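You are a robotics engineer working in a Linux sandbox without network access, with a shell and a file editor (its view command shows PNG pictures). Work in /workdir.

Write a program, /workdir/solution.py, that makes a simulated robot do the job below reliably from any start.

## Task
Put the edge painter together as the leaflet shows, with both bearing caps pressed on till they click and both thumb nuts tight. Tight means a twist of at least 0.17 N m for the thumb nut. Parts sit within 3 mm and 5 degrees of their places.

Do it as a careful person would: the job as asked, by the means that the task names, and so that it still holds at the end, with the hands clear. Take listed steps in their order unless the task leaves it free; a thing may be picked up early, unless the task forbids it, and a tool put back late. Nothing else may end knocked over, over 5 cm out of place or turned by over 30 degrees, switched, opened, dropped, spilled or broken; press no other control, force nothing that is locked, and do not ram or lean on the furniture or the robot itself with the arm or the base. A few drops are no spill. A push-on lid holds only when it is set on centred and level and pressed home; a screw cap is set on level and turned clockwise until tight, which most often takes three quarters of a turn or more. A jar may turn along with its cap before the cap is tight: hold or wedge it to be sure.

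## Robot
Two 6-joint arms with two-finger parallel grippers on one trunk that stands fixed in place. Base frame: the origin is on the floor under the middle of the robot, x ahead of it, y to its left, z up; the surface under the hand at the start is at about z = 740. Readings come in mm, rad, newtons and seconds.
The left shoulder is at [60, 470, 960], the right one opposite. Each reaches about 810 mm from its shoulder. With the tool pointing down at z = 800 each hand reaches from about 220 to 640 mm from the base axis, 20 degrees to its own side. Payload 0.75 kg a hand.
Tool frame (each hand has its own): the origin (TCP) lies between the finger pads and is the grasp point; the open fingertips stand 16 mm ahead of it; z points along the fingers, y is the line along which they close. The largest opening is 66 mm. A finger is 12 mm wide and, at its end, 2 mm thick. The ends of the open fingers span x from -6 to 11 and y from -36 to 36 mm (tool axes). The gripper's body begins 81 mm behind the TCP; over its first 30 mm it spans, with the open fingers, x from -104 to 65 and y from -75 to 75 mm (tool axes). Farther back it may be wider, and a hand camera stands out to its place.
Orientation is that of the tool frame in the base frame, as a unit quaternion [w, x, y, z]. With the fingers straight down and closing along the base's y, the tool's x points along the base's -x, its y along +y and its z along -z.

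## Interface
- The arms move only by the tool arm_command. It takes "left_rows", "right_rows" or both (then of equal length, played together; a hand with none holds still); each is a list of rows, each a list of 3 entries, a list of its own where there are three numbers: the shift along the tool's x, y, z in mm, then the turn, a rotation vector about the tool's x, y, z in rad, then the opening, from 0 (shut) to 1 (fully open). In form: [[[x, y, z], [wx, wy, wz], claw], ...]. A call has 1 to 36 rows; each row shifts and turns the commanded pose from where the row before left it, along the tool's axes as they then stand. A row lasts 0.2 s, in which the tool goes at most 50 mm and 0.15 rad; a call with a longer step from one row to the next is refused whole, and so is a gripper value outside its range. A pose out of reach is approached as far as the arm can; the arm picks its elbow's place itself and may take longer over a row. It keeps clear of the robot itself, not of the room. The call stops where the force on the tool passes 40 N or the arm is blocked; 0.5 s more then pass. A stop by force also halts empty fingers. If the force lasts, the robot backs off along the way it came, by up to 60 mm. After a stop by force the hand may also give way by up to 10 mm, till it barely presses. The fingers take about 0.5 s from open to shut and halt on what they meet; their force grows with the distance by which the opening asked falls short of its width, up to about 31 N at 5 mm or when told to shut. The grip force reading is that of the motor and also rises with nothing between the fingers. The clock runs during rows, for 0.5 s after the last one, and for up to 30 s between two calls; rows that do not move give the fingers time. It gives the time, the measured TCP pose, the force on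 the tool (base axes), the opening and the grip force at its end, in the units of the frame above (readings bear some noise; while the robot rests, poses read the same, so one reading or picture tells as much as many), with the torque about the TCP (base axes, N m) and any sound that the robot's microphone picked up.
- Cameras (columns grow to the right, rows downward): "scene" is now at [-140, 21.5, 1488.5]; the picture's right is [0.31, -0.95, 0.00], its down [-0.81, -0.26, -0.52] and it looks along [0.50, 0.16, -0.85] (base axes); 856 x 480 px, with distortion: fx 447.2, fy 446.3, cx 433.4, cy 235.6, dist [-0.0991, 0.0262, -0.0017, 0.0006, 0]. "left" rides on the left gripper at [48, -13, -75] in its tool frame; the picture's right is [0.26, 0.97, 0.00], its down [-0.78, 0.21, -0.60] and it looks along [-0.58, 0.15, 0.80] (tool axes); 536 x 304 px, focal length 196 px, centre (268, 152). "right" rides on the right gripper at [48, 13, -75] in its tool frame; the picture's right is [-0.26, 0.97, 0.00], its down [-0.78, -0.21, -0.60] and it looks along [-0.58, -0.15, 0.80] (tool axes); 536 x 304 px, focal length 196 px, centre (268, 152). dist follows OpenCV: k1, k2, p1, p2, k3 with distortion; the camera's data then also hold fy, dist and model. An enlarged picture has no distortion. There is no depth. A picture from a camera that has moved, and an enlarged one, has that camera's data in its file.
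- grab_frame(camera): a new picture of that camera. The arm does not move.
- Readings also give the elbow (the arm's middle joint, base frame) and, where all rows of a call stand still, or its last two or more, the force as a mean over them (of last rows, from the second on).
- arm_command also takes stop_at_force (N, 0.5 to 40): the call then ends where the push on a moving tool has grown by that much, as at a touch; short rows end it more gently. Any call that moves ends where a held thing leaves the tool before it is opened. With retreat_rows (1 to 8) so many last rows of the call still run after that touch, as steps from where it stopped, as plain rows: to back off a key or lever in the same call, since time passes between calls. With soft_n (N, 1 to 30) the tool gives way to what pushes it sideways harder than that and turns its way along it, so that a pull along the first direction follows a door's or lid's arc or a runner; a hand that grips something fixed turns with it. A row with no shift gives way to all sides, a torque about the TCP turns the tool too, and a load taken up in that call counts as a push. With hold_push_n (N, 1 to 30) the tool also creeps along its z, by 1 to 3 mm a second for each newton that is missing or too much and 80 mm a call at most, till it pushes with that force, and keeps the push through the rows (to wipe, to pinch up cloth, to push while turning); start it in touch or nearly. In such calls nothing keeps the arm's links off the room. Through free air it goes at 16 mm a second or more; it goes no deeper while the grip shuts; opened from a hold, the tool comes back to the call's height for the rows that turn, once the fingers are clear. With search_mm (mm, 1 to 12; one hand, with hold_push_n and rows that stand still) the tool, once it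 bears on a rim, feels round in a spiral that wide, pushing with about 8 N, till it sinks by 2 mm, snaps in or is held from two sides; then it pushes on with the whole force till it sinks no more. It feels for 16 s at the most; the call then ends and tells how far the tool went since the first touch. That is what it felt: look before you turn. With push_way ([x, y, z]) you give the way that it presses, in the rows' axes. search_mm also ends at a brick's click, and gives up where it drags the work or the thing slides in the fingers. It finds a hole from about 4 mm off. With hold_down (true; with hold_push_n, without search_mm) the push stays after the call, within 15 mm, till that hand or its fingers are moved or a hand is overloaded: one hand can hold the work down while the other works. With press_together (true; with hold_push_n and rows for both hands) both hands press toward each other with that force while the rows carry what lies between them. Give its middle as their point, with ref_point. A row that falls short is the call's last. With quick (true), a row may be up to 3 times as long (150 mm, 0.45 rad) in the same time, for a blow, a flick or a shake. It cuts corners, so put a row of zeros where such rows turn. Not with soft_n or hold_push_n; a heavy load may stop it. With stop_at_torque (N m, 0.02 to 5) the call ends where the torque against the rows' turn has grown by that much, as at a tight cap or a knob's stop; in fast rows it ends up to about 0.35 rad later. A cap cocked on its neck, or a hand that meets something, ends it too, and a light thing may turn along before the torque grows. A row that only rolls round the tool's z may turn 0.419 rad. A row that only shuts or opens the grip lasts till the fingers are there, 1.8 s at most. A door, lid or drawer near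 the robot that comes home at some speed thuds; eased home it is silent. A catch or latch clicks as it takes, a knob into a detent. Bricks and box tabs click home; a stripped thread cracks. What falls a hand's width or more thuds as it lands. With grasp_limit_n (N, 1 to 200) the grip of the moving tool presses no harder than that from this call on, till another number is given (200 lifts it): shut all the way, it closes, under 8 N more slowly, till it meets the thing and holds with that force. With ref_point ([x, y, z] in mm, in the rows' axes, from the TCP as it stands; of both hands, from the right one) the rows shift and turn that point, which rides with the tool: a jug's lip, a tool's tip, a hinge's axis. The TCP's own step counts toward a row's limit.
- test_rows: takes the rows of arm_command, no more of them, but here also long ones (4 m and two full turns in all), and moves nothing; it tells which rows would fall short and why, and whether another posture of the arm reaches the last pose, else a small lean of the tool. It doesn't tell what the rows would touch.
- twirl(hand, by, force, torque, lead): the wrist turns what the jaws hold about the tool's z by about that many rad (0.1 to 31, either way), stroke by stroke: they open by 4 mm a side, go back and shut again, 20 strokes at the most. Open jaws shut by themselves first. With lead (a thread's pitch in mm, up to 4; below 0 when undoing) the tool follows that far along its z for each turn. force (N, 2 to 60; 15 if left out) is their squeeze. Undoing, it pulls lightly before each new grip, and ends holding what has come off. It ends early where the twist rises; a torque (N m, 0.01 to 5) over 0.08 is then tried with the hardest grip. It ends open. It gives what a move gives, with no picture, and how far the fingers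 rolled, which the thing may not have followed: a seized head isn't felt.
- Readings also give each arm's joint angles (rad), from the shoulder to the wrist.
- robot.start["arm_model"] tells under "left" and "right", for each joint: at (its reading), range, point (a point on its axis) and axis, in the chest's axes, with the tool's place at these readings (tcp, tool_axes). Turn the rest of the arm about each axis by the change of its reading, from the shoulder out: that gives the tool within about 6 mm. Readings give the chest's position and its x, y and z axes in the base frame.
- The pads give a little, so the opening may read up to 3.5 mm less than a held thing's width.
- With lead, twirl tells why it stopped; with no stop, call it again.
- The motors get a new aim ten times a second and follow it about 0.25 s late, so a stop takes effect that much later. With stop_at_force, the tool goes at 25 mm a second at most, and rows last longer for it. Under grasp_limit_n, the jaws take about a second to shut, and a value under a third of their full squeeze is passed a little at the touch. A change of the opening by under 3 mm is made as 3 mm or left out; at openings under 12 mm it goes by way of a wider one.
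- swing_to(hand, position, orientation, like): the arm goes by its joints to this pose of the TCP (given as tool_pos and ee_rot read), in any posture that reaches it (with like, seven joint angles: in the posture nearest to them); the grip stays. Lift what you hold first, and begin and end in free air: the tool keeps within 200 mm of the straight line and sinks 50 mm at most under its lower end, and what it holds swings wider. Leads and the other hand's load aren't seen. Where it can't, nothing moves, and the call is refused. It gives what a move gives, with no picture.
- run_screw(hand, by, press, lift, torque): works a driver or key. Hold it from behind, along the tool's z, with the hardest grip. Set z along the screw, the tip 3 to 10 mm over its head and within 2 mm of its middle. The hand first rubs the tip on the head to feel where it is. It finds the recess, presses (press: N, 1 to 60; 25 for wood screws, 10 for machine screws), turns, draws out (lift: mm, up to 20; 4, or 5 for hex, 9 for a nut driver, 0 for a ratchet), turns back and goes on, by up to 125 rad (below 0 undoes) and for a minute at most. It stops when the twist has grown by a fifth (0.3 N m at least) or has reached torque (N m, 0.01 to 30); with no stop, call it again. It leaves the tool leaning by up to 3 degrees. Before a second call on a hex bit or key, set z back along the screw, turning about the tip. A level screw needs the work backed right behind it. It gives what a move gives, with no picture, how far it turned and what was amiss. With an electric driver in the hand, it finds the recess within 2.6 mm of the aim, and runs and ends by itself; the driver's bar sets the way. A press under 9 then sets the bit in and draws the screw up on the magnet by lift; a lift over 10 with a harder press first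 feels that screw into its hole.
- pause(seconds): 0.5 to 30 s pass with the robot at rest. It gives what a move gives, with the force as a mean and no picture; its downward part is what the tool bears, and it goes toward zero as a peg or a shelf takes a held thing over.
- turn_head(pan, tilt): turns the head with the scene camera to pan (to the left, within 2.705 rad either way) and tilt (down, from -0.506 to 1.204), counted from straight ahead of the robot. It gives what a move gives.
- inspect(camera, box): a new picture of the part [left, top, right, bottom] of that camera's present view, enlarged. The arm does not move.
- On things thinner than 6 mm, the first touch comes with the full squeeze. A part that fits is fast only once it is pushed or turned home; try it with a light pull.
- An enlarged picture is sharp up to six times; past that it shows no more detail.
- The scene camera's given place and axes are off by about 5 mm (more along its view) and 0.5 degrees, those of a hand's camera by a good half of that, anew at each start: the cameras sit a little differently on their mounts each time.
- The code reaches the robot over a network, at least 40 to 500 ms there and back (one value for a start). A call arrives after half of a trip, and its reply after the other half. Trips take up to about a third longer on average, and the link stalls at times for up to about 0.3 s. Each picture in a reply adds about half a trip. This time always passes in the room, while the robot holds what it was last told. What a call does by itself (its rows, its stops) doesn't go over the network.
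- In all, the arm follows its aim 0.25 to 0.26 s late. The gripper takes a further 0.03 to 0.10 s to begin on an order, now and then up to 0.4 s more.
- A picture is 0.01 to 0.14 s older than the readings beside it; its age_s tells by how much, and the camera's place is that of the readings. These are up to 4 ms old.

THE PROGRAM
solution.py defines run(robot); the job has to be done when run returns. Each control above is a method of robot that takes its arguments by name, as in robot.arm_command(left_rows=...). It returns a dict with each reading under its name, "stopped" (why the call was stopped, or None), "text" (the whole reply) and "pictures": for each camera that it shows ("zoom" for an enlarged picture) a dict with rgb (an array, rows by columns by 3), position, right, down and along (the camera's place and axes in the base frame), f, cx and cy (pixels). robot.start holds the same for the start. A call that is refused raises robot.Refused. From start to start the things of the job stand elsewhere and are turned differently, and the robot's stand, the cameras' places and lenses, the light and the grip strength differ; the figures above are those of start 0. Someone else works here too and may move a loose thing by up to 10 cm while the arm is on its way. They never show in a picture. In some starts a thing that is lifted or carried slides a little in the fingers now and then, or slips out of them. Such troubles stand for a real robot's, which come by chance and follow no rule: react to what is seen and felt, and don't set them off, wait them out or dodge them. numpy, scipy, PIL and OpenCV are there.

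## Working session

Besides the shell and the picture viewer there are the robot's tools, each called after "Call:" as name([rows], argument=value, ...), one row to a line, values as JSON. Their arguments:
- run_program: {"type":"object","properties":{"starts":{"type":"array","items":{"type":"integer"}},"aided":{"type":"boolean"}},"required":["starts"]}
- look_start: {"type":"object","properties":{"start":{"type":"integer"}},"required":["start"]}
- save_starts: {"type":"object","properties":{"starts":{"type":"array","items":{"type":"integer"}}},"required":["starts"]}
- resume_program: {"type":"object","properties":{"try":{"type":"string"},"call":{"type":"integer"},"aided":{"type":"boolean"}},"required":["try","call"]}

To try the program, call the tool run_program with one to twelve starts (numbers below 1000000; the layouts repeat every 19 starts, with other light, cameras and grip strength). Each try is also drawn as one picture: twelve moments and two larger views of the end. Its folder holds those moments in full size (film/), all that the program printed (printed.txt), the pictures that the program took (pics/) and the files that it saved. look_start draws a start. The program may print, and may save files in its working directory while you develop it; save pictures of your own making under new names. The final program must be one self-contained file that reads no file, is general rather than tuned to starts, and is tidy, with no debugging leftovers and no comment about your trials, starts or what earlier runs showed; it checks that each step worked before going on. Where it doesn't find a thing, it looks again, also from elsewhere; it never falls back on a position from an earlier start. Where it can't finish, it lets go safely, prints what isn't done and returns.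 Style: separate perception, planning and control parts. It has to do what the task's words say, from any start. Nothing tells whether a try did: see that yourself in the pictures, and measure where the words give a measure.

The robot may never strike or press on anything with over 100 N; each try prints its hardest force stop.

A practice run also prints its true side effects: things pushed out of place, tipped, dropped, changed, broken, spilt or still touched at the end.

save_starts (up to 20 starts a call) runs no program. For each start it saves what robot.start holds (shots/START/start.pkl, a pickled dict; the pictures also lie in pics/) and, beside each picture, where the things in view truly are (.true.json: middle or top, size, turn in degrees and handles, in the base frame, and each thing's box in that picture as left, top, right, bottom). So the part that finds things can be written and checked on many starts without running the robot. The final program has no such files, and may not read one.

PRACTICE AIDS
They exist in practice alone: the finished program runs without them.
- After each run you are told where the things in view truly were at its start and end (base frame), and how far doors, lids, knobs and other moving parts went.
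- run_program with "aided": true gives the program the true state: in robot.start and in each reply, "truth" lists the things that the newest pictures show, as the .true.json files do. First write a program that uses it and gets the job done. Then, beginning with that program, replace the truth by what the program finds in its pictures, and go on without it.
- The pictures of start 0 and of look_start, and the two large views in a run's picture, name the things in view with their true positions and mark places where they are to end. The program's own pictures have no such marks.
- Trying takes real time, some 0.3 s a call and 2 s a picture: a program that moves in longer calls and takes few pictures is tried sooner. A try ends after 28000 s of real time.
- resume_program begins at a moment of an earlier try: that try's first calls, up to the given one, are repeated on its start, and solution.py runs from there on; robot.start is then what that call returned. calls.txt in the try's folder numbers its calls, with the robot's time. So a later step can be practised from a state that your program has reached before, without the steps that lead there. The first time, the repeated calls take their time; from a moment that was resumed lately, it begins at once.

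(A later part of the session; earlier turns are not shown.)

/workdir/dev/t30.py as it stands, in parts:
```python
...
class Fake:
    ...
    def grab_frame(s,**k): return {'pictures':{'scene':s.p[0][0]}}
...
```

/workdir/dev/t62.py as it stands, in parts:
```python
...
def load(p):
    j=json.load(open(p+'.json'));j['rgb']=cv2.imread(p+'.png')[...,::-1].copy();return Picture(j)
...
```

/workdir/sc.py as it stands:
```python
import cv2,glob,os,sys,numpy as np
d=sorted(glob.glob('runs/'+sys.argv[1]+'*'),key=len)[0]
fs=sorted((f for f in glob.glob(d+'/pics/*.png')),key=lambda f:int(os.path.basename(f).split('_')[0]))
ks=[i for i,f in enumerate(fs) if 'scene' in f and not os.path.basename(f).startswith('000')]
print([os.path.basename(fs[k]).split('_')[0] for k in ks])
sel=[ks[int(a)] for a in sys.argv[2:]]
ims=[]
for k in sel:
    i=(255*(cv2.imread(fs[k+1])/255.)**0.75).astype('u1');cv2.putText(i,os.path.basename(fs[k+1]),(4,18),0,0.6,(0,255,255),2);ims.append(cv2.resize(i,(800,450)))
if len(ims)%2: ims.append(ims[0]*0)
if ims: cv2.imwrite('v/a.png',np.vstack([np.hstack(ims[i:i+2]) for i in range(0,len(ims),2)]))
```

View /workdir/v/a.png

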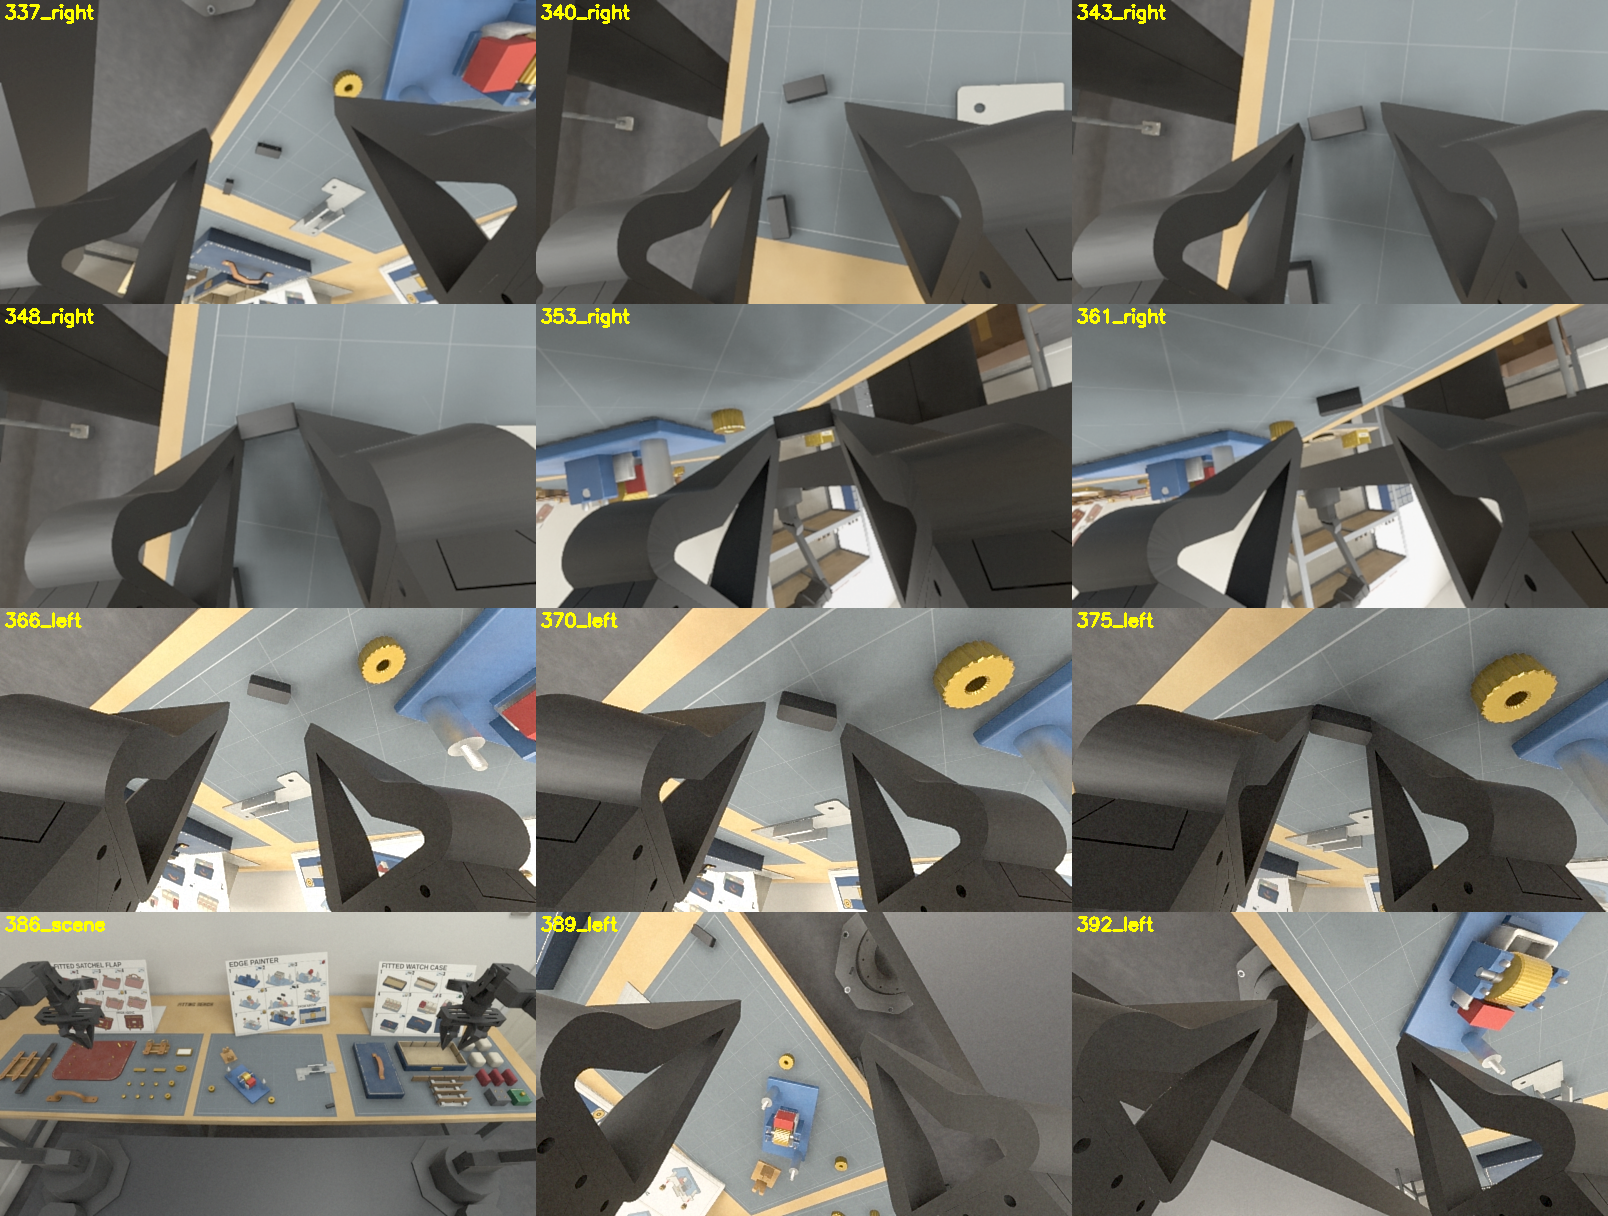

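```bash
cd /workdir; cp solution.py old/final_055.py; cat > solution.py <<'E'
import numpy as np
def run(robot):
    def show(tag,r):
        print(tag,[(t['centre'],t.get('tilt')) for t in r.get('truth',[]) if 'bearing' in t['name']])
    print({k:np.round(v,2).tolist() for k,v in robot.start.items() if k.startswith('left_') and k[5:] in('tool_pos','ee_rot','finger_gap')})
    for c in ('left','right'): show(c,robot.grab_frame(camera=c))
    for pan,tilt in ((0,0.85),(0,1.2),(0.8,1.1),(-0.8,1.1),(1.8,1.1),(-1.8,1.1),(2.7,1.1),(0.7,0.6),(-0.7,0.6)):
        robot.turn_head(pan=pan,tilt=tilt);show((pan,tilt),robot.grab_frame(camera='scene'))
E
python3 sc.py 056_start77777 4 5 6 7; sed -n 325,345p runs/056_start77777/calls.txt | awk '{printf "%s:%s:%s ", $1,$2,$4}'
```

```text
['004', '129', '168', '212', '253', '333', '344', '346', '360', '362', '373', '455', '465', '529', '531', '533', '548', '564', '581', '583', '647', '662', '687', '702', '717', '742', '758', '760', '797', '799', '801']
325:541.6:swing_to 326:541.7:grab_frame 327:542.0:inspect 328:566.9:grab_frame 329:567.1:inspect 330:578.4:arm_command 331:578.5:grab_frame 332:578.8:inspect 333:604.0:arm_command 334:605.1:arm_command 335:606.5:arm_command 336:610.2:arm_command 337:611.0:swing_to 338:611.2:grab_frame 339:611.4:inspect 340:624.1:arm_command 341:624.2:grab_frame 342:624.4:inspect 343:634.2:arm_command 344:634.4:grab_frame 345:634.6:inspect 
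```

Call:
resume_program(try="056_start180", call=377, aided=true)

```text
start 180: the program ran to its end; ended at 597 s after 20 calls; force stops 0; side effects: none; picture: runs/057_start180/film.png
truly, at the start (base frame, mm): edge painter frame middle [530.0, 20.0, 772.0], turned -90.0 degrees; paint trough middle [611.0, 77.0, 751.0], turned -88.0 degrees; paint roller middle [560.0, 167.0, 764.0], turned -61.0 degrees; paint wiper middle [630.0, -89.0, 751.0], turned 17.0 degrees; guide deck middle [490.0, -169.0, 748.0], turned 96.0 degrees; bearing cap middle [343.0, -108.0, 745.0], turned 18.0 degrees; bearing cap middle [335.0, -200.0, 745.0], turned 106.0 degrees; thumb nut middle [354.0, -1.0, 747.0], turned 53.0 degrees; thumb nut middle [427.0, 73.0, 747.0], turned -30.0 degrees; roller cradle middle [560.0, 167.0, 754.0], turned -61.0 degrees; case lid middle [490.0, -400.0, 767.0], turned 0.0 degrees; knurled handle nut middle [365.0, 360.0, 748.0], turned -90.0 degrees; knurled handle nut middle [420.0, 360.0, 748.0], turned -90.0 degrees; oval turn lock middle [495.0, 345.0, 749.0], turned -90.0 degrees; rivet cap middle [365.0, 421.0, 745.0], turned -90.0 degrees; rivet cap middle [420.0, 421.0, 745.0], turned -90.0 degrees
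truly, at the end (base frame, mm): edge painter frame middle [427.0, 87.0, 772.0], turned -137.0 degrees; paint trough middle [427.0, 87.0, 763.0], turned 44.0 degrees; paint roller middle [427.0, 88.0, 779.0], turned -136.0 degrees; paint wiper middle [408.0, 69.0, 775.0], turned 44.0 degrees; guide deck middle [490.0, -169.0, 748.0], turned 96.0 degrees; bearing cap middle [335.0, -200.0, 745.0], turned 106.0 degrees; thumb nut middle [354.0, -1.0, 747.0], turned 53.0 degrees; thumb nut middle [400.0, 211.0, 747.0], turned -31.0 degrees; roller cradle middle [559.0, 168.0, 754.0], turned -61.0 degrees; oval turn lock middle [495.0, 345.0, 749.0], turned -90.0 degrees; name card frame middle [580.0, 350.0, 744.0], turned -90.0 degrees; knurled handle nut middle [365.0, 360.0, 748.0], turned -90.0 degrees; short divider middle [340.0, -640.0, 762.0], turned -90.0 degrees; case lid middle [490.0, -400.0, 767.0], turned 0.0 degrees; short divider middle [372.0, -640.0, 762.0], turned -90.0 degrees; short divider middle [404.0, -640.0, 762.0], turned -90.0 degrees
{'left_tool_pos': [478.4, 107.2, 893.5], 'left_ee_rot': [-0.03, 0.99, -0.06, 0.14], 'left_finger_gap': 66.0}
left [([158.0, -60.0, 51.0], 90), ([335.0, -200.0, 745.0], 90)]
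right [([158.0, -60.0, 51.0], 90), ([335.0, -200.0, 745.0], 90)]
(0, 0.85) [([335.0, -200.0, 745.0], 90)]
(0, 1.2) [([335.0, -200.0, 745.0], 90)]
(0.8, 1.1) [([335.0, -200.0, 745.0], 90)]
(-0.8, 1.1) [([335.0, -200.0, 745.0], 90)]
(1.8, 1.1) [([335.0, -200.0, 745.0], 90)]
(-1.8, 1.1) [([335.0, -200.0, 745.0], 90)]
(2.7, 1.1) [([335.0, -200.0, 745.0], 90)]
(0.7, 0.6) [([335.0, -200.0, 745.0], 90)]
(-0.7, 0.6) [([335.0, -200.0, 745.0], 90)]
```

View /workdir/v/a.png

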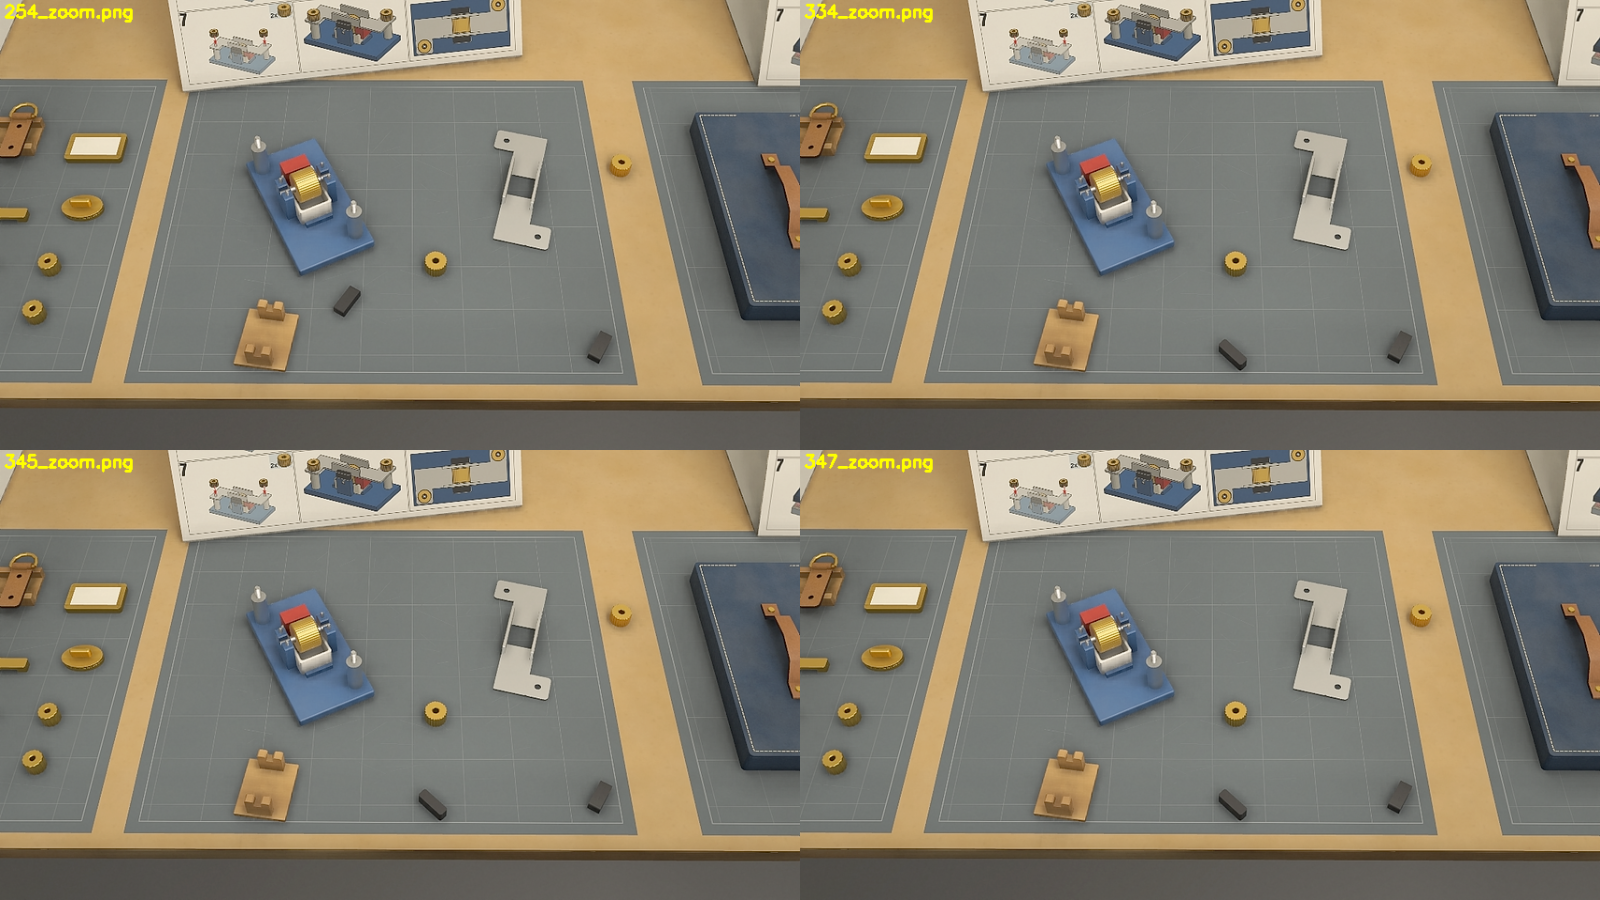

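```bash
cd /workdir; cp old/final_055.py solution.py; cat src/k_arm.py
```

```text
# ======================================================================== control: one arm

class Arm:
    """One arm. Poses that it is given or tells are true ones, as far as its calibration knows.

    Each joint trails its command by a play that depends on the way it last moved. The arm learns these lags, and
    commands a joint that is to stay put to the middle of its play.
    """
    STIFFNESS = np.array([250.0, 165.0, 320.0, 150.0, 150.0, 50.0])
    SCATTER = np.array([0.8, 0.0, 3.0, 2.5, 2.8, 3.0]) * 1e-3
    SHOULDER, LIGHT_PUSH = np.eye(6)[1], 0.012

    def __init__(self, robot, world, hand):
        self.robot, self.world, self.hand = robot, world, hand
        self.linkage = Linkage(hand)
        self.calibration = Calibration(self.linkage)
        self.q, self.aim, self.claw, self.gap = None, None, 1.0, Gripper.WIDEST
        self.load, self.hold, self.load_width = None, None, 0.0
        self.calibrated = False
        self.lags, self.home = np.zeros((2, 6)), pose(self.linkage.shoulder + (270, 0, 90), rot(EY * np.pi))
        self._note(robot.start)
        self.given_mount = inv(self.linkage.tool(self.q)) @ Picture(robot.start["pictures"][hand]).camera
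        self.mount, self.mount_covariance = self.given_mount, spread(3.5, 0.3)

    def _note(self, reply):
        w, *xyz = reply[self.hand + "_ee_rot"]
        tool = pose(reply[self.hand + "_tool_pos"], Rotation.from_quat([*xyz, w]).as_matrix())
        self._note_joints(self.linkage.fused(np.delete(reply[self.hand + "_joint angles"], 2), tool))
        self.gap = float(reply[self.hand + "_finger_gap"])
        self.world.sounds += str(reply.get("heard") or "")

    def _note_joints(self, q):
        self.calibration.fade(0.0 if self.q is None else norm(q - self.q))
        self.q = q

    def note_camera(self, camera):
        self._note_joints(self.linkage.fused(self.q, camera @ inv(self.given_mount)))

    def tool(self):
        return self.calibration.tool(self.q)

    def joints(self, tool):
        q = self.calibration.joints(tool)
        if not self.linkage.allows(q, -0.04):
            raise Trouble("the arm can't reach a pose")
        return q

    def _command(self, q, way):
        """The command that brings each joint to q if it moves forward (way 1), backward (-1) or not at all (0)."""
        load = self.linkage.loads(q)[1]
        lags = self.lags + 1e-3 * np.array([[-3.3, 1.3 * load - 4, -3.3, -2.8, -6, -5], [2.9, 4 * load + 13, 15, 4, 4, 3]])
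        return q - (lags[0] * (1 + way) + lags[1] * (1 - way)) / 2

    def _learn(self, wanted, way):
        miss = (self.q - wanted).clip(-0.008, 0.008) * (0.3, 0.3, 0.3, 0.2, 0.2, 0.2)
        self.lags = (self.lags + miss * np.array([way > 0.9, way < -0.9])).clip(-0.015, 0.015)

    def jump(self, q):
        """Goes by the joints. This also makes the command known again after the robot has changed it."""
        command = self._command(q, np.zeros(6))
        aim = self.linkage.tool(command)
        x, y, z, w = Rotation.from_matrix(aim[:3, :3]).as_quat().tolist()
        try:
            reply = self.robot.swing_to(hand=self.hand, position=aim[:3, 3].tolist(), orientation=[w, x, y, z],
                                        like=np.insert(command, 2, 0).tolist())
        except self.robot.Refused:
            self.aim = self.linkage.tool(self.q) if self.aim is None else self.aim
            return
        self._note(reply)
        self.aim = self.linkage.tool(self.q) if reply["stopped"] else aim

    def _play(self, aims, rest, **options):
        """Commands the poses in turn, a row each, and some rows that stand still. Tells why the robot stopped, if it did."""
        steps = [inv(before) @ after for before, after in zip([self.aim] + aims, aims)]
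        rows = [[step[:3, 3].tolist(), rotvec(step).tolist(), self.claw] for step in steps + [np.eye(4)] * rest]
        for first in range(0, len(rows), 36):
            try:
                reply = self.robot.arm_command(**{self.hand + "_rows": rows[first:first + 36]}, **options)
                self._note(reply)
            except self.robot.Refused as refusal:
                reply = {"stopped": str(refusal)}
            if reply["stopped"]:
                self.aim = self.linkage.tool(self.q)
                self.jump(self.q)
                return reply["stopped"]
        self.aim = aims[-1] if aims else self.aim

    def _send(self, commands, pace, rest=1):
        """Leads the command through joint angles, by at most pace mm a row."""
        aims = [self.aim]
        for command in commands:
            start, step = aims[-1], offset(self.linkage.tool(command), aims[-1])
            count = int(max(norm(step[:3]) / pace, norm(step[3:]) / 0.14)) + 1
            aims += [nudged(start, step * (k + 1) / count) for k in range(count)]
        reason = self._play(aims[1:], rest)
        if self.load is not None and self.gap < self.load_width - 5:
            name, self.load.held, self.load = self.load.kind.name, False, None
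            raise Trouble("the %s slipped out of the fingers" % name)
        if reason:
            note("stopped", reason)
            raise Trouble("the %s arm was stopped on its way" % self.hand)

    def _follow(self, path, pace, free=True):
        """Goes through joint readings."""
        steps = np.diff([self.q, *path], axis=0)
        ways = np.tanh(steps * len(path) / 0.003)
        commands = [self._command(q, way) for q, way in zip(path, ways)]
        if norm(offset(self.linkage.tool(self._command(self.q, ways[0])), self.aim)[:3]) > pace:
            self._send([self._command(self.q, 0.8 * ways[0])], 40, 0)
        self._send(commands, pace)
        if free:
            self._learn(path[-1], ways[-1])

    def _line(self, tool):
        start = self.tool()
        step = offset(tool, start)
        count = int(max(norm(step[:3]) / 15, norm(step[3:]) / 0.1)) + 1
        return [self.joints(nudged(start, step * (k + 1) / count)) for k in range(count)]

    def slide(self, tool, pace=18.0, free=True):
        """Goes straight to a pose."""
        self._follow(self._line(tool), pace, free)

    def drag(self, tool):
        """Goes straight to a pose with a thing that rubs on the table."""
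        self._send([self._command(q, np.zeros(6)) for q in self._line(tool)], 5.0, 2)

    def _skin(self):
        points = Gripper.shape(Gripper.WIDEST).skin
        return points if self.load is None else np.vstack([points, apply(self.hold, self.load.kind.shape.skin)])

    def _raised(self, q):
        """The posture lifted till hand and load are above all things, and drawn in as far as that needs."""
        tool, skin = self.calibration.tool(q), self._skin()
        lift = max(World.ABOVE_ALL - apply(tool, skin)[:, 2].min(), 0)
        inward = unit((self.linkage.shoulder - tool[:3, 3]) * (1, 1, 0))
        for pull in range(0, 120, 5):
            place = pose(lift * EZ + pull * inward) @ tool
            raised = self.calibration.joints(place)
            if self.linkage.allows(raised, -0.04) and (self.world.mat is None or self.world.room(apply(place, skin)).min() > 8):
                return raised
        return q

    def travel(self, tool):
        """Goes over all things to a pose."""
        goal = self.joints(tool)
        first, last = self._raised(self.q), self._raised(goal)
        count = int(np.abs(last - first).max() / 0.12) + 1
        path = [self._raised(first + (last - first) * k / count) for k in range(count + 1)]
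        path = [q for q in path if min(norm(q - self.q), norm(q - goal)) > 0.01]
        self._follow(path + [goal], 48.0 if self.load is None else 35.0)

    @property
    def parked(self):
        return self.aim is not None and norm(self.tool()[:3, 3] - self.home[:3, 3]) < 40

    def park(self):
        """Goes to rest at its own side, out of the scene camera's view."""
        if not self.parked:
            if self.aim is not None:
                self.travel(self.home)
            self.jump(self.joints(self.home))

    def _lowered(self, q, height):
        """The posture in which the shoulder alone has brought the tool to a height."""
        q = q.copy()
        for _ in range(2):
            q[1] += (height - self.calibration.tool(q)[2, 3]) / self.linkage.jacobian(q)[2, 1]
        return q

    def poise(self, tool, above, pace=12.0):
        """Goes to where the shoulder alone still has to lower the tool by some mm to reach the pose."""
        self.slide(self.calibration.tool(self._lowered(self.joints(tool), tool[2, 3] + above)), pace)

    def line_up(self, tool, above, size, tolerance):
        """Hovers some mm above a pose, and trims the other joints till lowering the shoulder alone would meet it.

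        size is that of the thing in hand.
        """
        weights, level = np.diag([1, 1, 1, 15 + 0.3 * size, 15 + 0.3 * size, size]), tool[2, 3]
        for attempt in range(12):
            landing = self._lowered(self.q, level)
            error = weights @ offset(tool @ shift(z=12), self.calibration.tool(landing) @ shift(z=12))
            if norm(error) < tolerance * (1 + 0.1 * attempt) and self.tool()[2, 3] < level + above + 6:
                break
            jacobian = weights @ self.linkage.jacobian(landing)
            reach = np.linalg.norm(jacobian - np.outer(jacobian[:, 1], jacobian[2] / jacobian[2, 1]), axis=0)
            options = []
            for used in list(itertools.product((0, 1), (1,), (0, 1), (0, 1), (0, 1), (0, 1)))[1:]:
                step = np.linalg.lstsq(jacobian * used, error, rcond=None)[0]
                options.append((norm(jacobian @ step - error) ** 2 + 0.4 * norm(self.SCATTER * reach * used) ** 2, step * used))
            wanted = self.q + 0.85 * min(options, key=lambda option: option[0])[1] * (1 - self.SHOULDER)
            if not -3 < self.calibration.tool(wanted)[2, 3] - level - above < 5:
                wanted = self._lowered(wanted, level + above)
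            way = np.sign(wanted - self.q)
            self._send([self._command(wanted, way + 0.25 * (-1) ** attempt * self.SHOULDER * (way == 0))], 40, int(way[1] != 0))
            self._learn(wanted, way)
        note("lined up", attempt, norm(error), self.tool()[2, 3] - level)

    def lower(self, height, push=0.0):
        """Lowers the tool with the shoulder alone, and commands that joint farther by the angle push.

        Tells how far above the height the tool has come to rest.
        """
        start = self.q
        self._send([self._command(start, 0.8 * self.SHOULDER)], 40, 0)
        self._send([self._command(self._lowered(start, height) + push * self.SHOULDER, self.SHOULDER)], 5.0)
        return self.tool()[2, 3] - height

    def settle(self, tool, tolerance):
        """Comes down to a pose from just above it, and again if that ends too far off."""
        overshoot = 0.0
        for attempt in range(3):
            if attempt:
                self.poise(tool, 5.0)
            self.line_up(tool, 5.0, 10, tolerance)
            overshoot = np.clip(-self.lower(tool[2, 3] + overshoot), 0, 3)
            note("settled", offset(self.tool(), tool))
            if np.abs(offset(self.tool(), tool)[:3]).max() < 1.3 + tolerance:
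                break

    def rub(self, tool, radius, floor):
        """Leads the tool round a small level circle about a pose, step by step, till it has sunk to the height floor.

        The wrist alone does this; the other joints keep up their push.
        """
        angles = np.linspace(0, 2 * np.pi, 9) + radius
        circle = radius * np.column_stack([np.cos(angles), np.sin(angles), 0 * angles])
        by_wrist = np.vstack([np.zeros((3, 3)), np.linalg.inv(self.linkage.jacobian(self.q)[[0, 1, 5], 3:])])
        centre = self.linkage.joints(self.aim) + by_wrist @ (0.8 * offset(tool, self.tool())[[0, 1, 5]].clip(-3, 3))
        for command in (*(centre + circle @ by_wrist.T), centre):
            if self.tool()[2, 3] > floor:
                self._send([command], 40, 0)

    def press(self, force, pace=5.0):
        """Bears down from a touch with about this force."""
        torques = self.linkage.jacobian(self.q)[2] * -1e-3 * force
        self._send([self._command(self.q, np.zeros(6)) + torques / self.STIFFNESS], pace, 3)

    def relax(self):
        self._send([self._command(self.q, np.zeros(6))], 20, 0)

    def roll(self, angle, aside=0.0, pace=0.148, rest=0, **options):
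        """Turns the hand about a line along the fingers, aside of the TCP toward its x. Tells whether it was stopped."""
        count = int(abs(angle) / pace) + 1
        aims = [self.aim @ shift(aside) @ turn(EZ, angle * (k + 1) / count) @ shift(-aside) for k in range(count)]
        return self._play(aims, rest, **options) is not None

    def open_to(self, gap):
        self.claw = float(np.clip(gap / Gripper.WIDEST, 0, 1))
        self._send([], 1, 2)

    def shut_on(self, width):
        """Shuts the fingers, and tells whether they hold something of that width."""
        self.open_to(0)
        return -4.5 < self.gap - width < 2

    def take(self, thing, width, hold):
        self.load, self.load_width, self.hold, thing.held = thing, width, hold, True

    def release(self, gap):
        if self.load is not None:
            self.load.held, self.load = False, None
        self.open_to(gap)
```

```bash
cd /workdir; sed -n '/^def mat_shape/,$p' src/d_parts.py
```

```text
def mat_shape(whole):
    """The cutting mat of this workplace, about its middle, and the two mats beside it.

    Either their far and side outlines, or the outlines and lines as far as nothing is likely to lie on them.
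    """
    shape = Shape(5.0)
    for low, high, first in ((-240, 240, -180), (270, 750, 310), (-780, -300, -720)):
        shape.prism([(-200, low), (200, low), (200, high), (-200, high)], 2, -1, 0, weights=(0, 0, 1))
        for x in (-188, *range(-170, 140, 50)):
            shape.edge((x, low + 14, 0), (x, high - 14, 0), EZ, EZ, kind=Shape.LINE)
        for y in (low + 12, high - 12, *range(first, high - 15, 50)):
            shape.edge((-186, y, 0), (160, y, 0), EZ, EZ, kind=Shape.LINE)
    x, y, kind = shape.samples[:, [0, 1, 14]].T
    shape.samples = shape.samples[(kind == Shape.EDGE) & (x > -150) if whole else (x < 165) & (y > -345) & (y < 420)]
    return shape


def plate_shape():
    """The plate on which the robot's arms stand, in the base frame."""
    shape = Shape(1.0)
    shape.block((-100, -700, 780), (195, 700, 800))
    return shape


class Gripper:
    """The hand, in the axes of its tool."""
    TIP, TIP_HALF_WIDTH, WIDEST = np.array([4.1, 0.0, 15.35]), 4.7, 66.0
    _shapes = {}

    @classmethod
    def shape(cls, gap):
        gap = round(gap * 5) / 5
        if gap not in cls._shapes:
            shape = cls._shapes[gap] = Shape(1.5)
            for side in (1, -1):
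                cls._add_finger(shape, side, gap)
            shape.block((-104, -75, -120), (65, 75, -81), 25)
            shape.block((30, -30, -81), (62, 30, -65), 25)
            shape.block((-50, -50, -250), (50, 50, -120))
        return cls._shapes[gap]

    @staticmethod
    def _add_finger(shape, side, gap):
        def point(x, z, thickness=0.0):
            return np.array([x, side * (gap / 2 - 0.2 + 0.098 * (15.35 - z) + thickness), z])

        front, back, heel = point(8.7, 15.35), point(-0.55, 15.35), point(-21.95, -45)
        outer, knuckle = point(8.7, 15.35, 3.5), point(19.7, -32.75, 15.7)
        for a, b, weight in ((front, back, 2), (back, heel, 1), (outer, outer + 0.6 * (knuckle - outer), 1),
                             (point(1.5, 2), point(10.3, -37.1), 0.5)):
            shape.edge(a, b, 0, 0, 0, weight, Shape.BARREL)
        shape.solid([front, back, outer, point(-0.55, 15.35, 2), point(-24.5, -53), point(-24.5, -53, 19), point(19.7, -32.75),
                     knuckle, point(17.6, -53), point(17.6, -53, 19)], -1.0)
        shape.block(point(9.6, -37, 0.5), point(25.6, -53, 20), -0.5)
        shape.block(point(-24, -50), point(20, -81, 19))


class Pinch:
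    """A way to hold a thing, from any side round the line along which the fingers close.

    The fingers aim at a point. reach tells how far past it their tips may go: toward the bottom and the other three
    sides in turn, or one figure for all sides. Only a pinch that fits can put the thing on its seat.
    """

    def __init__(self, close, width, point, reach, dislike=0.0, fits=True):
        self.close, self.width, self.point, self.reach, self.dislike = close, width, point, reach, dislike
        self.misfit = 0.0 if fits else np.inf

    def grips(self):
        """Poses of the tool in the thing's axes."""
        bottom = -EZ if abs(self.close[2]) < 0.5 else -EX
        sides = [rot(self.close * k * np.pi / 2) @ bottom for k in range(4)]
        for step, close in itertools.product(range(48), (self.close, -self.close)):
            ahead = rot(self.close * step * np.pi / 24) @ bottom
            axes = np.column_stack([np.cross(close, ahead), close, ahead])
            depth = self.reach if np.isscalar(self.reach) else min(
                (room - Gripper.TIP_HALF_WIDTH * abs(side @ axes[:, 0])) / (side @ ahead)
                for side, room in zip(sides, self.reach) if side @ ahead > 0.55)
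            yield pose(self.point + depth * ahead - axes @ Gripper.TIP, axes)


class Kind:
    """What is known of one kind of thing.

    colour: its brightness, redness and yellowness against the mat's, and their tolerances. rests: its poses on the
    table, the likeliest first. twins: turns after which it looks the same. axle: the axis about which it is round.
    """

    def __init__(self, name, shape, colour, rests, pinches=(), twins=(np.eye(4), turn(EZ, np.pi)), axle=None):
        self.name, self.shape, self.colour, self.twins, self.axle = name, shape, np.array(colour), twins, axle
        self.rests = [shift(z=-apply(r, shape.skin)[:, 2].min()) @ r for r in rests]
        self.stages = list({tuple((rest @ twin)[2, :3].round()): rest @ twin for rest in self.rests for twin in twins}.values())
        self.radius = np.linalg.norm(shape.skin[:, :2], axis=1).max()
        pairs = [(grip, pinch) for pinch in pinches for grip in pinch.grips()]
        self.grips = np.array([grip for grip, _ in pairs])
        figures = np.array([(pinch.width, pinch.dislike, pinch.misfit) for _, pinch in pairs], float)
        self.widths, self.dislikes, self.misfits = figures.reshape(-1, 3).T

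    def box(self, place, margin):
        """The corners of a box round it at a pose."""
        return apply(place, corners(self.shape.skin.min(0) - margin, self.shape.skin.max(0) + margin))

    def sits(self, place, seat):
        """Whether a measured pose is that of a seat, as nearly as a picture can tell."""
        miss = offset(place, seat)
        turned = norm(miss[3:]) if self.axle is None else angle_between(place[:3, :3] @ self.axle, seat[:3, :3] @ self.axle)
        return norm(miss[:2]) < 3 and turned < 5 * DEG and abs(miss[2]) < min(2.2, 3.2 - turned * self.radius)

    def headings(self, rest):
        """The turns about the vertical in which it looks different in this rest."""
        up = rest[2, :3]
        if self.axle is not None and abs(self.axle @ up) > 0.9:
            return [0.0]
        halved = self.axle is not None or (abs(up[2]) > 0.9 and len(self.twins) > 1)
        return np.arange(0, np.pi if halved else 2 * np.pi, min(4 / self.radius, np.pi / 14))


UPRIGHT, ON_SIDE, ON_END, OVERTURNED = np.eye(4), turn(EX, np.pi / 2), turn(EY, np.pi / 2), turn(EX, np.pi)
BLUE, WHITE = ((-0.1, -0.28, -0.34), (0.6, 0.13, 0.13)), ((0.55, 0.09, 0.09), (0.35, 0.13, 0.13))
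RED, BLACK = ((-0.3, 1.1, 0.2), (0.9, 0.55, 0.3)), ((-1.0, 0.12, 0.12), (0.72, 0.2, 0.22))
BRASS, WOOD = ((-0.1, 0.33, 1.1), (1.0, 0.2, 0.48)), ((-0.15, 0.37, 0.8), (0.6, 0.15, 0.33))
IN_CRADLE, FRAME_FOOT = shift(z=24), np.array([80, 42])

FRAME = Kind("frame", frame_shape(), BLUE, [UPRIGHT], [Pinch(EY, 57, (0, 0, 30), (6, 8, 6, 8))])
TROUGH = Kind("trough", trough_shape(), WHITE, [UPRIGHT, ON_SIDE, OVERTURNED], [
    Pinch(EX, 56, (0, 0, 12), (4, 10, 6, 10)), Pinch(EY, 36, (0, 0, 11), (6, 10, 6, 10), fits=False),
    *(Pinch(EX, 56, (0, y, 15), (4, 4, 4, 4), 3.0, False) for y in (8, -8))])
WIPER = Kind("wiper", wiper_shape(), RED, [UPRIGHT, ON_END, ON_SIDE, OVERTURNED], [
    Pinch(EX, 17, (0, 0, 13), (5, 9, 6, 9)), Pinch(EY, 29, (0, 0, 15), (4, 5, 4, 5), 0.2)])
ROLLER = Kind("roller", roller_shape(), BRASS, [UPRIGHT], [
    Pinch(EY, 24, (0, 0, 0), -7.0), Pinch(EX, 32, (0, 0, 0), (6, 9, 6, 9), 3.0, False)], axle=EY)
CRADLE = Kind("cradle", cradle_shape(), WOOD, [UPRIGHT])
FULL_CRADLE = Kind("cradle", cradle_shape().join(ROLLER.shape, IN_CRADLE), WOOD, [UPRIGHT])
CAP = Kind("bearing cap", cap_shape(), BLACK, [ON_SIDE, UPRIGHT, OVERTURNED], [
    Pinch(EX, 30, (0, 0, 0), (3.5, 2.8, 3.5, 2.8)), Pinch(EY, 10, (0, 0, 0), (3.5, 10, 3.5, 10), 0.5, False),
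    Pinch(EZ, 12, (0, 0, 0), (10, 2.8, 10, 2.8), 0.5, False)])
DECK = Kind("deck", deck_shape(), WHITE, [UPRIGHT], [
    Pinch(EY, 34, (0, 0, 9), (3, 20, 4, 20), fits=False), *(Pinch(EY, 34, (x, 0, 7.5), 0.0) for x in (24, -24))])
NUT = Kind("thumb nut", nut_shape(), BRASS, [UPRIGHT, ON_SIDE, OVERTURNED], [
    *(Pinch(rot(EZ * k * np.pi / 4) @ EY, 22, (0, 0, 0), (4, 7, 4, 7)) for k in range(4)), Pinch(EZ, 14, (0, 0, 0), 6.0, 1.0, False)],
    (UPRIGHT, OVERTURNED), EZ)
MAT, MAT_OUTLINE, PLATE = mat_shape(False), mat_shape(True), plate_shape()

SEATS = {TROUGH: [shift(z=12)], WIPER: [shift(26.5, 0, 24), shift(-26.5, 0, 24)], ROLLER: [shift(z=38.5)],
         CAP: [shift(0, 23.5, 51.5), shift(0, -23.5, 51.5)], DECK: [shift(z=50)], NUT: [shift(62, 28, 60), shift(-62, -28, 60)]}
ENTRY = {TROUGH: 33.5, WIPER: 10.0, ROLLER: 10.0, CAP: 6.5, DECK: 15.0, NUT: 12.0}  # height over the seat at which it meets the frame
THREAD_LENGTH, THREAD_PITCH = 6.3, 1.0
REST_HEIGHT = {CAP: 1.5, NUT: THREAD_LENGTH}  # height over the seat at which it rests till it is fastened
```

```bash
cd /workdir; cat > dev/show.py <<'E'
import sys,glob,pickle,re,numpy as np
for tag in sys.argv[1:]:
    d='runs/'+tag;notes=open(d+'/notes.txt').read();log=pickle.load(open(d+'/log.pkl','rb'))
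    for m in re.finditer(r'(?m)^(\d+) TROUBLE the (bearing cap) slipped',notes):
        n0=int(m.group(1));mv=[l for l in notes[:m.start()].splitlines() if ' MOVE ' in l][-1];hand='left' if 'left' in mv else 'right'
        print(tag,mv)
        for n,nm,k,r in log:
            if n0-8<=n<=n0 and nm not in('grab_frame','inspect'):
                rows=k.get(hand+'_rows') or []
                print('  ',n,nm,len(rows),rows and round(rows[0][2],2),'t%.1f'%r['clock'],np.round(r[hand+'_tool_pos']),r[hand+'_finger_gap'],r[hand+'_finger_force'],r['stopped'] and r['stopped'][:70],r.get('heard'))
E
python3 dev/show.py 052_start157 040_start75 052_start155 052_start159 041_start89
```

```text
052_start157 222 MOVE bearing cap right w30 lean 37>52 skew 0 [ 281. -133.] -> [ 521. -193.] 
   229 arm_command 1 0.64 t320.5 [ 293. -136.  764.] 42.3 0.0 None None
   230 arm_command 1 0.64 t321.4 [ 293. -136.  764.] 42.3 0.1 None None
   231 arm_command 3 0.64 t322.6 [ 292. -138.  759.] 42.3 0.0 None None
   232 arm_command 2 0.0 t323.8 [ 291. -138.  758.] 29.0 24.7 None None
   235 arm_command 5 0.0 t326.1 [ 291. -139.  792.] 29.0 24.9 None None
   236 arm_command 21 0.0 t327.5 [ 301. -157.  848.] 0.0 19.1 stopped in row 4 (right hand): the held thing left the tool; the comma None
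   237 swing_to 0 [] t328.4 [ 301. -157.  848.] 0.0 19.2 None thud
040_start75 304 MOVE bearing cap right w30 lean 37>52 skew 0 [ 388. -192.] -> [ 388. -192.] 
   312 arm_command 1 0.64 t436.8 [ 383. -189.  758.] 41.2 0.1 None None
   313 arm_command 3 0.64 t438.1 [ 382. -190.  755.] 41.2 0.0 None None
   314 arm_command 2 0.0 t439.3 [ 382. -190.  755.] 29.0 26.1 None None
   317 arm_command 5 0.0 t441.5 [ 381. -189.  789.] 29.0 25.9 None None
   318 arm_command 34 0.0 t446.4 [ 382. -191.  866.] 0.0 14.8 stopped in row 21 (right hand): the held thing left the tool; the comm None
   319 swing_to 0 [] t447.2 [ 381. -192.  865.] 0.0 14.7 None None
052_start155 296 MOVE bearing cap left w30 lean 0>0 skew 0 [287.  93.] -> [400. 222.] 
   303 arm_command 1 0.64 t523.6 [291.  90. 764.] 42.0 0.1 None None
   304 arm_command 3 0.64 t525.2 [290.  92. 758.] 42.0 0.1 None None
   305 arm_command 2 0.0 t526.7 [289.  92. 757.] 29.0 33.1 None None
   308 arm_command 1 0.0 t529.6 [289.  91. 759.] 29.0 32.5 None None
   309 arm_command 4 0.0 t531.3 [289.  90. 792.] 29.0 33.3 None None
   310 arm_command 16 0.0 t535.3 [401. 222. 779.] 19.0 0.1 stopped in row 16 (left hand): the held thing left the tool; the comma None
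   311 swing_to 0 [] t536.5 [401. 222. 779.] 0.0 25.3 None None
052_start155 321 MOVE bearing cap left w30 lean 52>37 skew 0 [416. 221.] -> [380. 222.] 
   330 arm_command 1 0.64 t580.4 [429. 227. 765.] 41.8 0.1 None None
   331 arm_command 1 0.64 t581.6 [429. 227. 764.] 41.8 0.0 None None
   332 arm_command 3 0.64 t583.1 [428. 228. 761.] 41.8 0.2 None None
   333 arm_command 2 0.0 t584.7 [428. 228. 761.] 29.0 32.9 None None
   336 arm_command 5 0.0 t588.3 [428. 228. 795.] 29.0 33.7 None None
   337 arm_command 30 0.0 t590.4 [420. 226. 862.] 0.0 25.8 stopped in row 6 (left hand): the held thing left the tool; the comman thud
   338 swing_to 0 [] t591.7 [420. 226. 863.] 0.0 25.8 None None
052_start159 350 MOVE bearing cap left w30 lean 37>52 skew 0 [440. 229.] -> [399. 169.] 
   358 arm_command 1 0.64 t475.4 [438. 213. 758.] 42.0 0.0 None None
   359 arm_command 3 0.64 t476.6 [437. 214. 753.] 42.0 0.0 None None
   360 arm_command 2 0.0 t477.7 [437. 214. 753.] 28.8 33.3 None None
   363 arm_command 1 0.0 t478.9 [438. 214. 755.] 28.8 33.1 None None
   364 arm_command 4 0.0 t480.3 [439. 212. 787.] 28.8 33.0 None None
   365 arm_command 21 0.0 t485.6 [410. 175. 783.] 0.0 25.3 stopped in row 21 (left hand): the held thing left the tool; the comma None
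   366 swing_to 0 [] t486.4 [410. 176. 782.] 0.0 25.6 None None
052_start159 404 MOVE bearing cap left w30 lean 52>37 skew 0 [399. 149.] -> [519. 189.] 
   413 arm_command 1 0.64 t557.7 [412. 153. 763.] 41.0 0.0 None None
   414 arm_command 1 0.64 t558.4 [412. 154. 763.] 41.0 0.1 None None
   415 arm_command 3 0.64 t559.6 [411. 154. 760.] 41.0 0.1 None None
   416 arm_command 2 0.0 t560.7 [411. 154. 760.] 29.0 32.7 None None
   419 arm_command 5 0.0 t562.9 [412. 154. 795.] 29.0 32.9 None None
   420 arm_command 19 0.0 t566.6 [504. 181. 841.] 0.0 19.5 stopped in row 16 (left hand): the held thing left the tool; the comma thud
   421 swing_to 0 [] t567.5 [504. 181. 841.] 0.0 19.8 None None
041_start89 354 MOVE bearing cap left w30 lean 52>37 skew 0 [367. 220.] -> [465. 281.] 
   361 arm_command 1 0.64 t478.3 [376. 226. 755.] 41.1 0.0 None None
   362 arm_command 1 0.64 t479.1 [376. 226. 756.] 41.1 0.0 None None
   363 arm_command 3 0.64 t480.2 [374. 227. 751.] 41.1 0.0 None None
   364 arm_command 2 0.0 t481.4 [373. 227. 750.] 29.1 23.1 None None
   367 arm_command 5 0.0 t483.4 [373. 228. 784.] 29.1 22.8 None None
   368 arm_command 23 0.0 t488.5 [472. 263. 786.] 0.0 12.9 stopped in row 23 (left hand): the held thing left the tool; the comma thud
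   369 swing_to 0 [] t489.2 [472. 263. 786.] 0.0 12.8 None None
```

```bash
cd /workdir; cat > dev/rp.py <<'E'
import sys,pickle
# rp.py tag:first:last ... limit  -> replays calls first..last with a grasp limit; chooses the case by the clock
limit=float(sys.argv[-1]);cases={}
for a in sys.argv[1:-1]:
    tag,first,last=a.split(':');log=pickle.load(open('runs/'+tag+'/log.pkl','rb'));first,last=int(first),int(last)
    t=[r['clock'] for n,_,_,r in log if n==first-1][0]
    cases[round(t,1)]=[(nm,k) for n,nm,k,r in log if first<=n<=last]
open('solution.py','w').write('''import numpy as np
CASES=%r
LIMIT=%r
def run(robot):
    calls=CASES[min(CASES,key=lambda t:abs(t-robot.start['clock']))];first=True
    for nm,k in calls:
        if nm=='arm_command':
            hand='left' if 'left_rows' in k else 'right'
            if first: k=dict(k,grasp_limit_n=LIMIT);first=False
        r=getattr(robot,nm)(**k)
        if nm=='arm_command':
            print(np.round(r[hand+'_tool_pos']),r[hand+'_finger_gap'],r[hand+'_finger_force'],(r['stopped'] or '')[:30],r.get('heard'))
            if r['stopped']: break
    robot.pause(seconds=2)
    for c in (hand,'scene'): print([(t['centre'],t.get('tilt')) for t in robot.grab_frame(camera=c).get('truth',[]) if 'bearing' in t['name']])
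'''%(cases,limit))
E
python3 dev/rp.py 052_start157:232:236 040_start75:314:318 052_start155:333:337 052_start159:416:420 7
```

```text
(no output)
```

Call:
resume_program(try="052_start157", call=231, aided=true)

```text
start 157: the program ran to its end; ended at 332 s after 8 calls; force stops 0; side effects: none; picture: runs/058_start157/film.png
truly, at the start (base frame, mm): edge painter frame middle [420.0, 11.0, 772.0], turned -170.0 degrees; paint trough middle [315.0, 189.0, 751.0], turned -17.0 degrees; paint roller middle [445.0, 188.0, 764.0], turned -104.0 degrees; paint wiper middle [540.0, 154.0, 751.0], turned 135.0 degrees; guide deck middle [394.0, -147.0, 748.0], turned -152.0 degrees; bearing cap middle [247.0, 142.0, 745.0], turned -113.0 degrees; bearing cap middle [548.0, -71.0, 745.0], turned -169.0 degrees; thumb nut middle [374.0, 95.0, 747.0], turned -84.0 degrees; thumb nut middle [259.0, 58.0, 747.0], turned 8.0 degrees; roller cradle middle [444.0, 187.0, 754.0], turned -104.0 degrees; oval turn lock middle [395.0, 345.0, 749.0], turned -90.0 degrees; knurled handle nut middle [320.0, 360.0, 748.0], turned -90.0 degrees; knurled handle nut middle [265.0, 360.0, 748.0], turned -90.0 degrees; name card frame middle [480.0, 350.0, 744.0], turned -90.0 degrees; edge painter leaflet middle [677.0, 85.0, 873.0], turned -90.0 degrees; rivet cap middle [320.0, 421.0, 745.0], turned -90.0 degrees
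truly, at the end (base frame, mm): edge painter frame middle [355.0, 6.0, 772.0], turned -168.0 degrees; paint trough middle [355.0, 6.0, 763.0], turned -168.0 degrees; paint roller middle [355.0, 6.0, 779.0], turned 13.0 degrees; paint wiper middle [380.0, 12.0, 775.0], turned 12.0 degrees; guide deck middle [394.0, -147.0, 748.0], turned -152.0 degrees; bearing cap middle [247.0, 142.0, 745.0], turned -113.0 degrees; bearing cap middle [280.0, -133.0, 745.0], turned 46.0 degrees; thumb nut middle [374.0, 95.0, 747.0], turned -84.0 degrees; thumb nut middle [259.0, 58.0, 747.0], turned 8.0 degrees; case lid middle [390.0, -400.0, 767.0], turned 0.0 degrees; rivet cap middle [320.0, 473.0, 745.0], turned -90.0 degrees; rivet cap middle [320.0, 421.0, 745.0], turned -90.0 degrees; rivet cap middle [320.0, 525.0, 745.0], turned -90.0 degrees; strap keeper middle [385.0, 505.0, 744.0], turned -90.0 degrees; rivet cap middle [265.0, 473.0, 745.0], turned -90.0 degrees; strap keeper middle [385.0, 425.0, 744.0], turned -90.0 degrees
[ 290. -138.  757.] 29.7 5.4  None
[ 291. -139.  792.] 29.7 6.0  None
[ 312. -165.  854.] 8.8 0.2 stopped in row 6 (right hand): None
[([247.0, 142.0, 745.0], 90), ([280.0, -133.0, 745.0], 90)]
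[([247.0, 142.0, 745.0], 90), ([280.0, -133.0, 745.0], 90)]
```

Call:
resume_program(try="040_start75", call=313, aided=true)

```text
start 75: the program ran to its end; ended at 452 s after 8 calls; force stops 0; side effects: edge cap0 is still touched; picture: runs/059_start75/film.png
truly, at the start (base frame, mm): edge painter frame middle [480.0, 20.0, 772.0], turned -90.0 degrees; paint trough middle [565.0, 60.0, 751.0], turned 104.0 degrees; paint roller middle [371.0, 94.0, 764.0], turned -112.0 degrees; paint wiper middle [278.0, -224.0, 751.0], turned -5.0 degrees; guide deck middle [522.0, -214.0, 748.0], turned 80.0 degrees; bearing cap middle [332.0, 24.0, 745.0], turned -176.0 degrees; bearing cap middle [454.0, 195.0, 745.0], turned -85.0 degrees; thumb nut middle [521.0, 191.0, 747.0], turned -135.0 degrees; thumb nut middle [332.0, -133.0, 747.0], turned 69.0 degrees; roller cradle middle [371.0, 94.0, 754.0], turned -112.0 degrees; case lid middle [440.0, -400.0, 767.0], turned 0.0 degrees; knurled handle nut middle [315.0, 360.0, 748.0], turned -90.0 degrees; knurled handle nut middle [370.0, 360.0, 748.0], turned -90.0 degrees; oval turn lock middle [445.0, 345.0, 749.0], turned -90.0 degrees; rivet cap middle [315.0, 421.0, 745.0], turned -90.0 degrees; rivet cap middle [370.0, 421.0, 745.0], turned -90.0 degrees
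truly, at the end (base frame, mm): edge painter frame middle [401.0, -31.0, 772.0], turned -125.0 degrees; paint trough middle [401.0, -31.0, 763.0], turned 55.0 degrees; paint roller middle [401.0, -31.0, 779.0], turned -124.0 degrees; paint wiper middle [385.0, -53.0, 775.0], turned 55.0 degrees; guide deck middle [522.0, -214.0, 748.0], turned 80.0 degrees; bearing cap middle [391.0, -190.0, 767.0], turned 45.0 degrees; bearing cap middle [382.0, -18.0, 792.0], turned 55.0 degrees; thumb nut middle [521.0, 191.0, 747.0], turned -135.0 degrees; case lid middle [440.0, -400.0, 767.0], turned 0.0 degrees; roller cradle middle [371.0, 94.0, 754.0], turned -112.0 degrees; rivet cap middle [315.0, 473.0, 745.0], turned -90.0 degrees; rivet cap middle [370.0, 473.0, 745.0], turned -90.0 degrees; rivet cap middle [315.0, 421.0, 745.0], turned -90.0 degrees; rivet cap middle [315.0, 525.0, 745.0], turned -90.0 degrees; rivet cap middle [370.0, 421.0, 745.0], turned -90.0 degrees; rivet cap middle [370.0, 525.0, 745.0], turned -90.0 degrees
[ 382. -189.  755.] 29.7 7.1  None
[ 382. -190.  789.] 29.7 7.6  None
[ 382. -191.  778.] 29.7 7.5  None
[([391.0, -190.0, 767.0], 2), ([382.0, -18.0, 792.0], 0)]
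[([391.0, -190.0, 767.0], 2), ([382.0, -18.0, 792.0], 0)]
```

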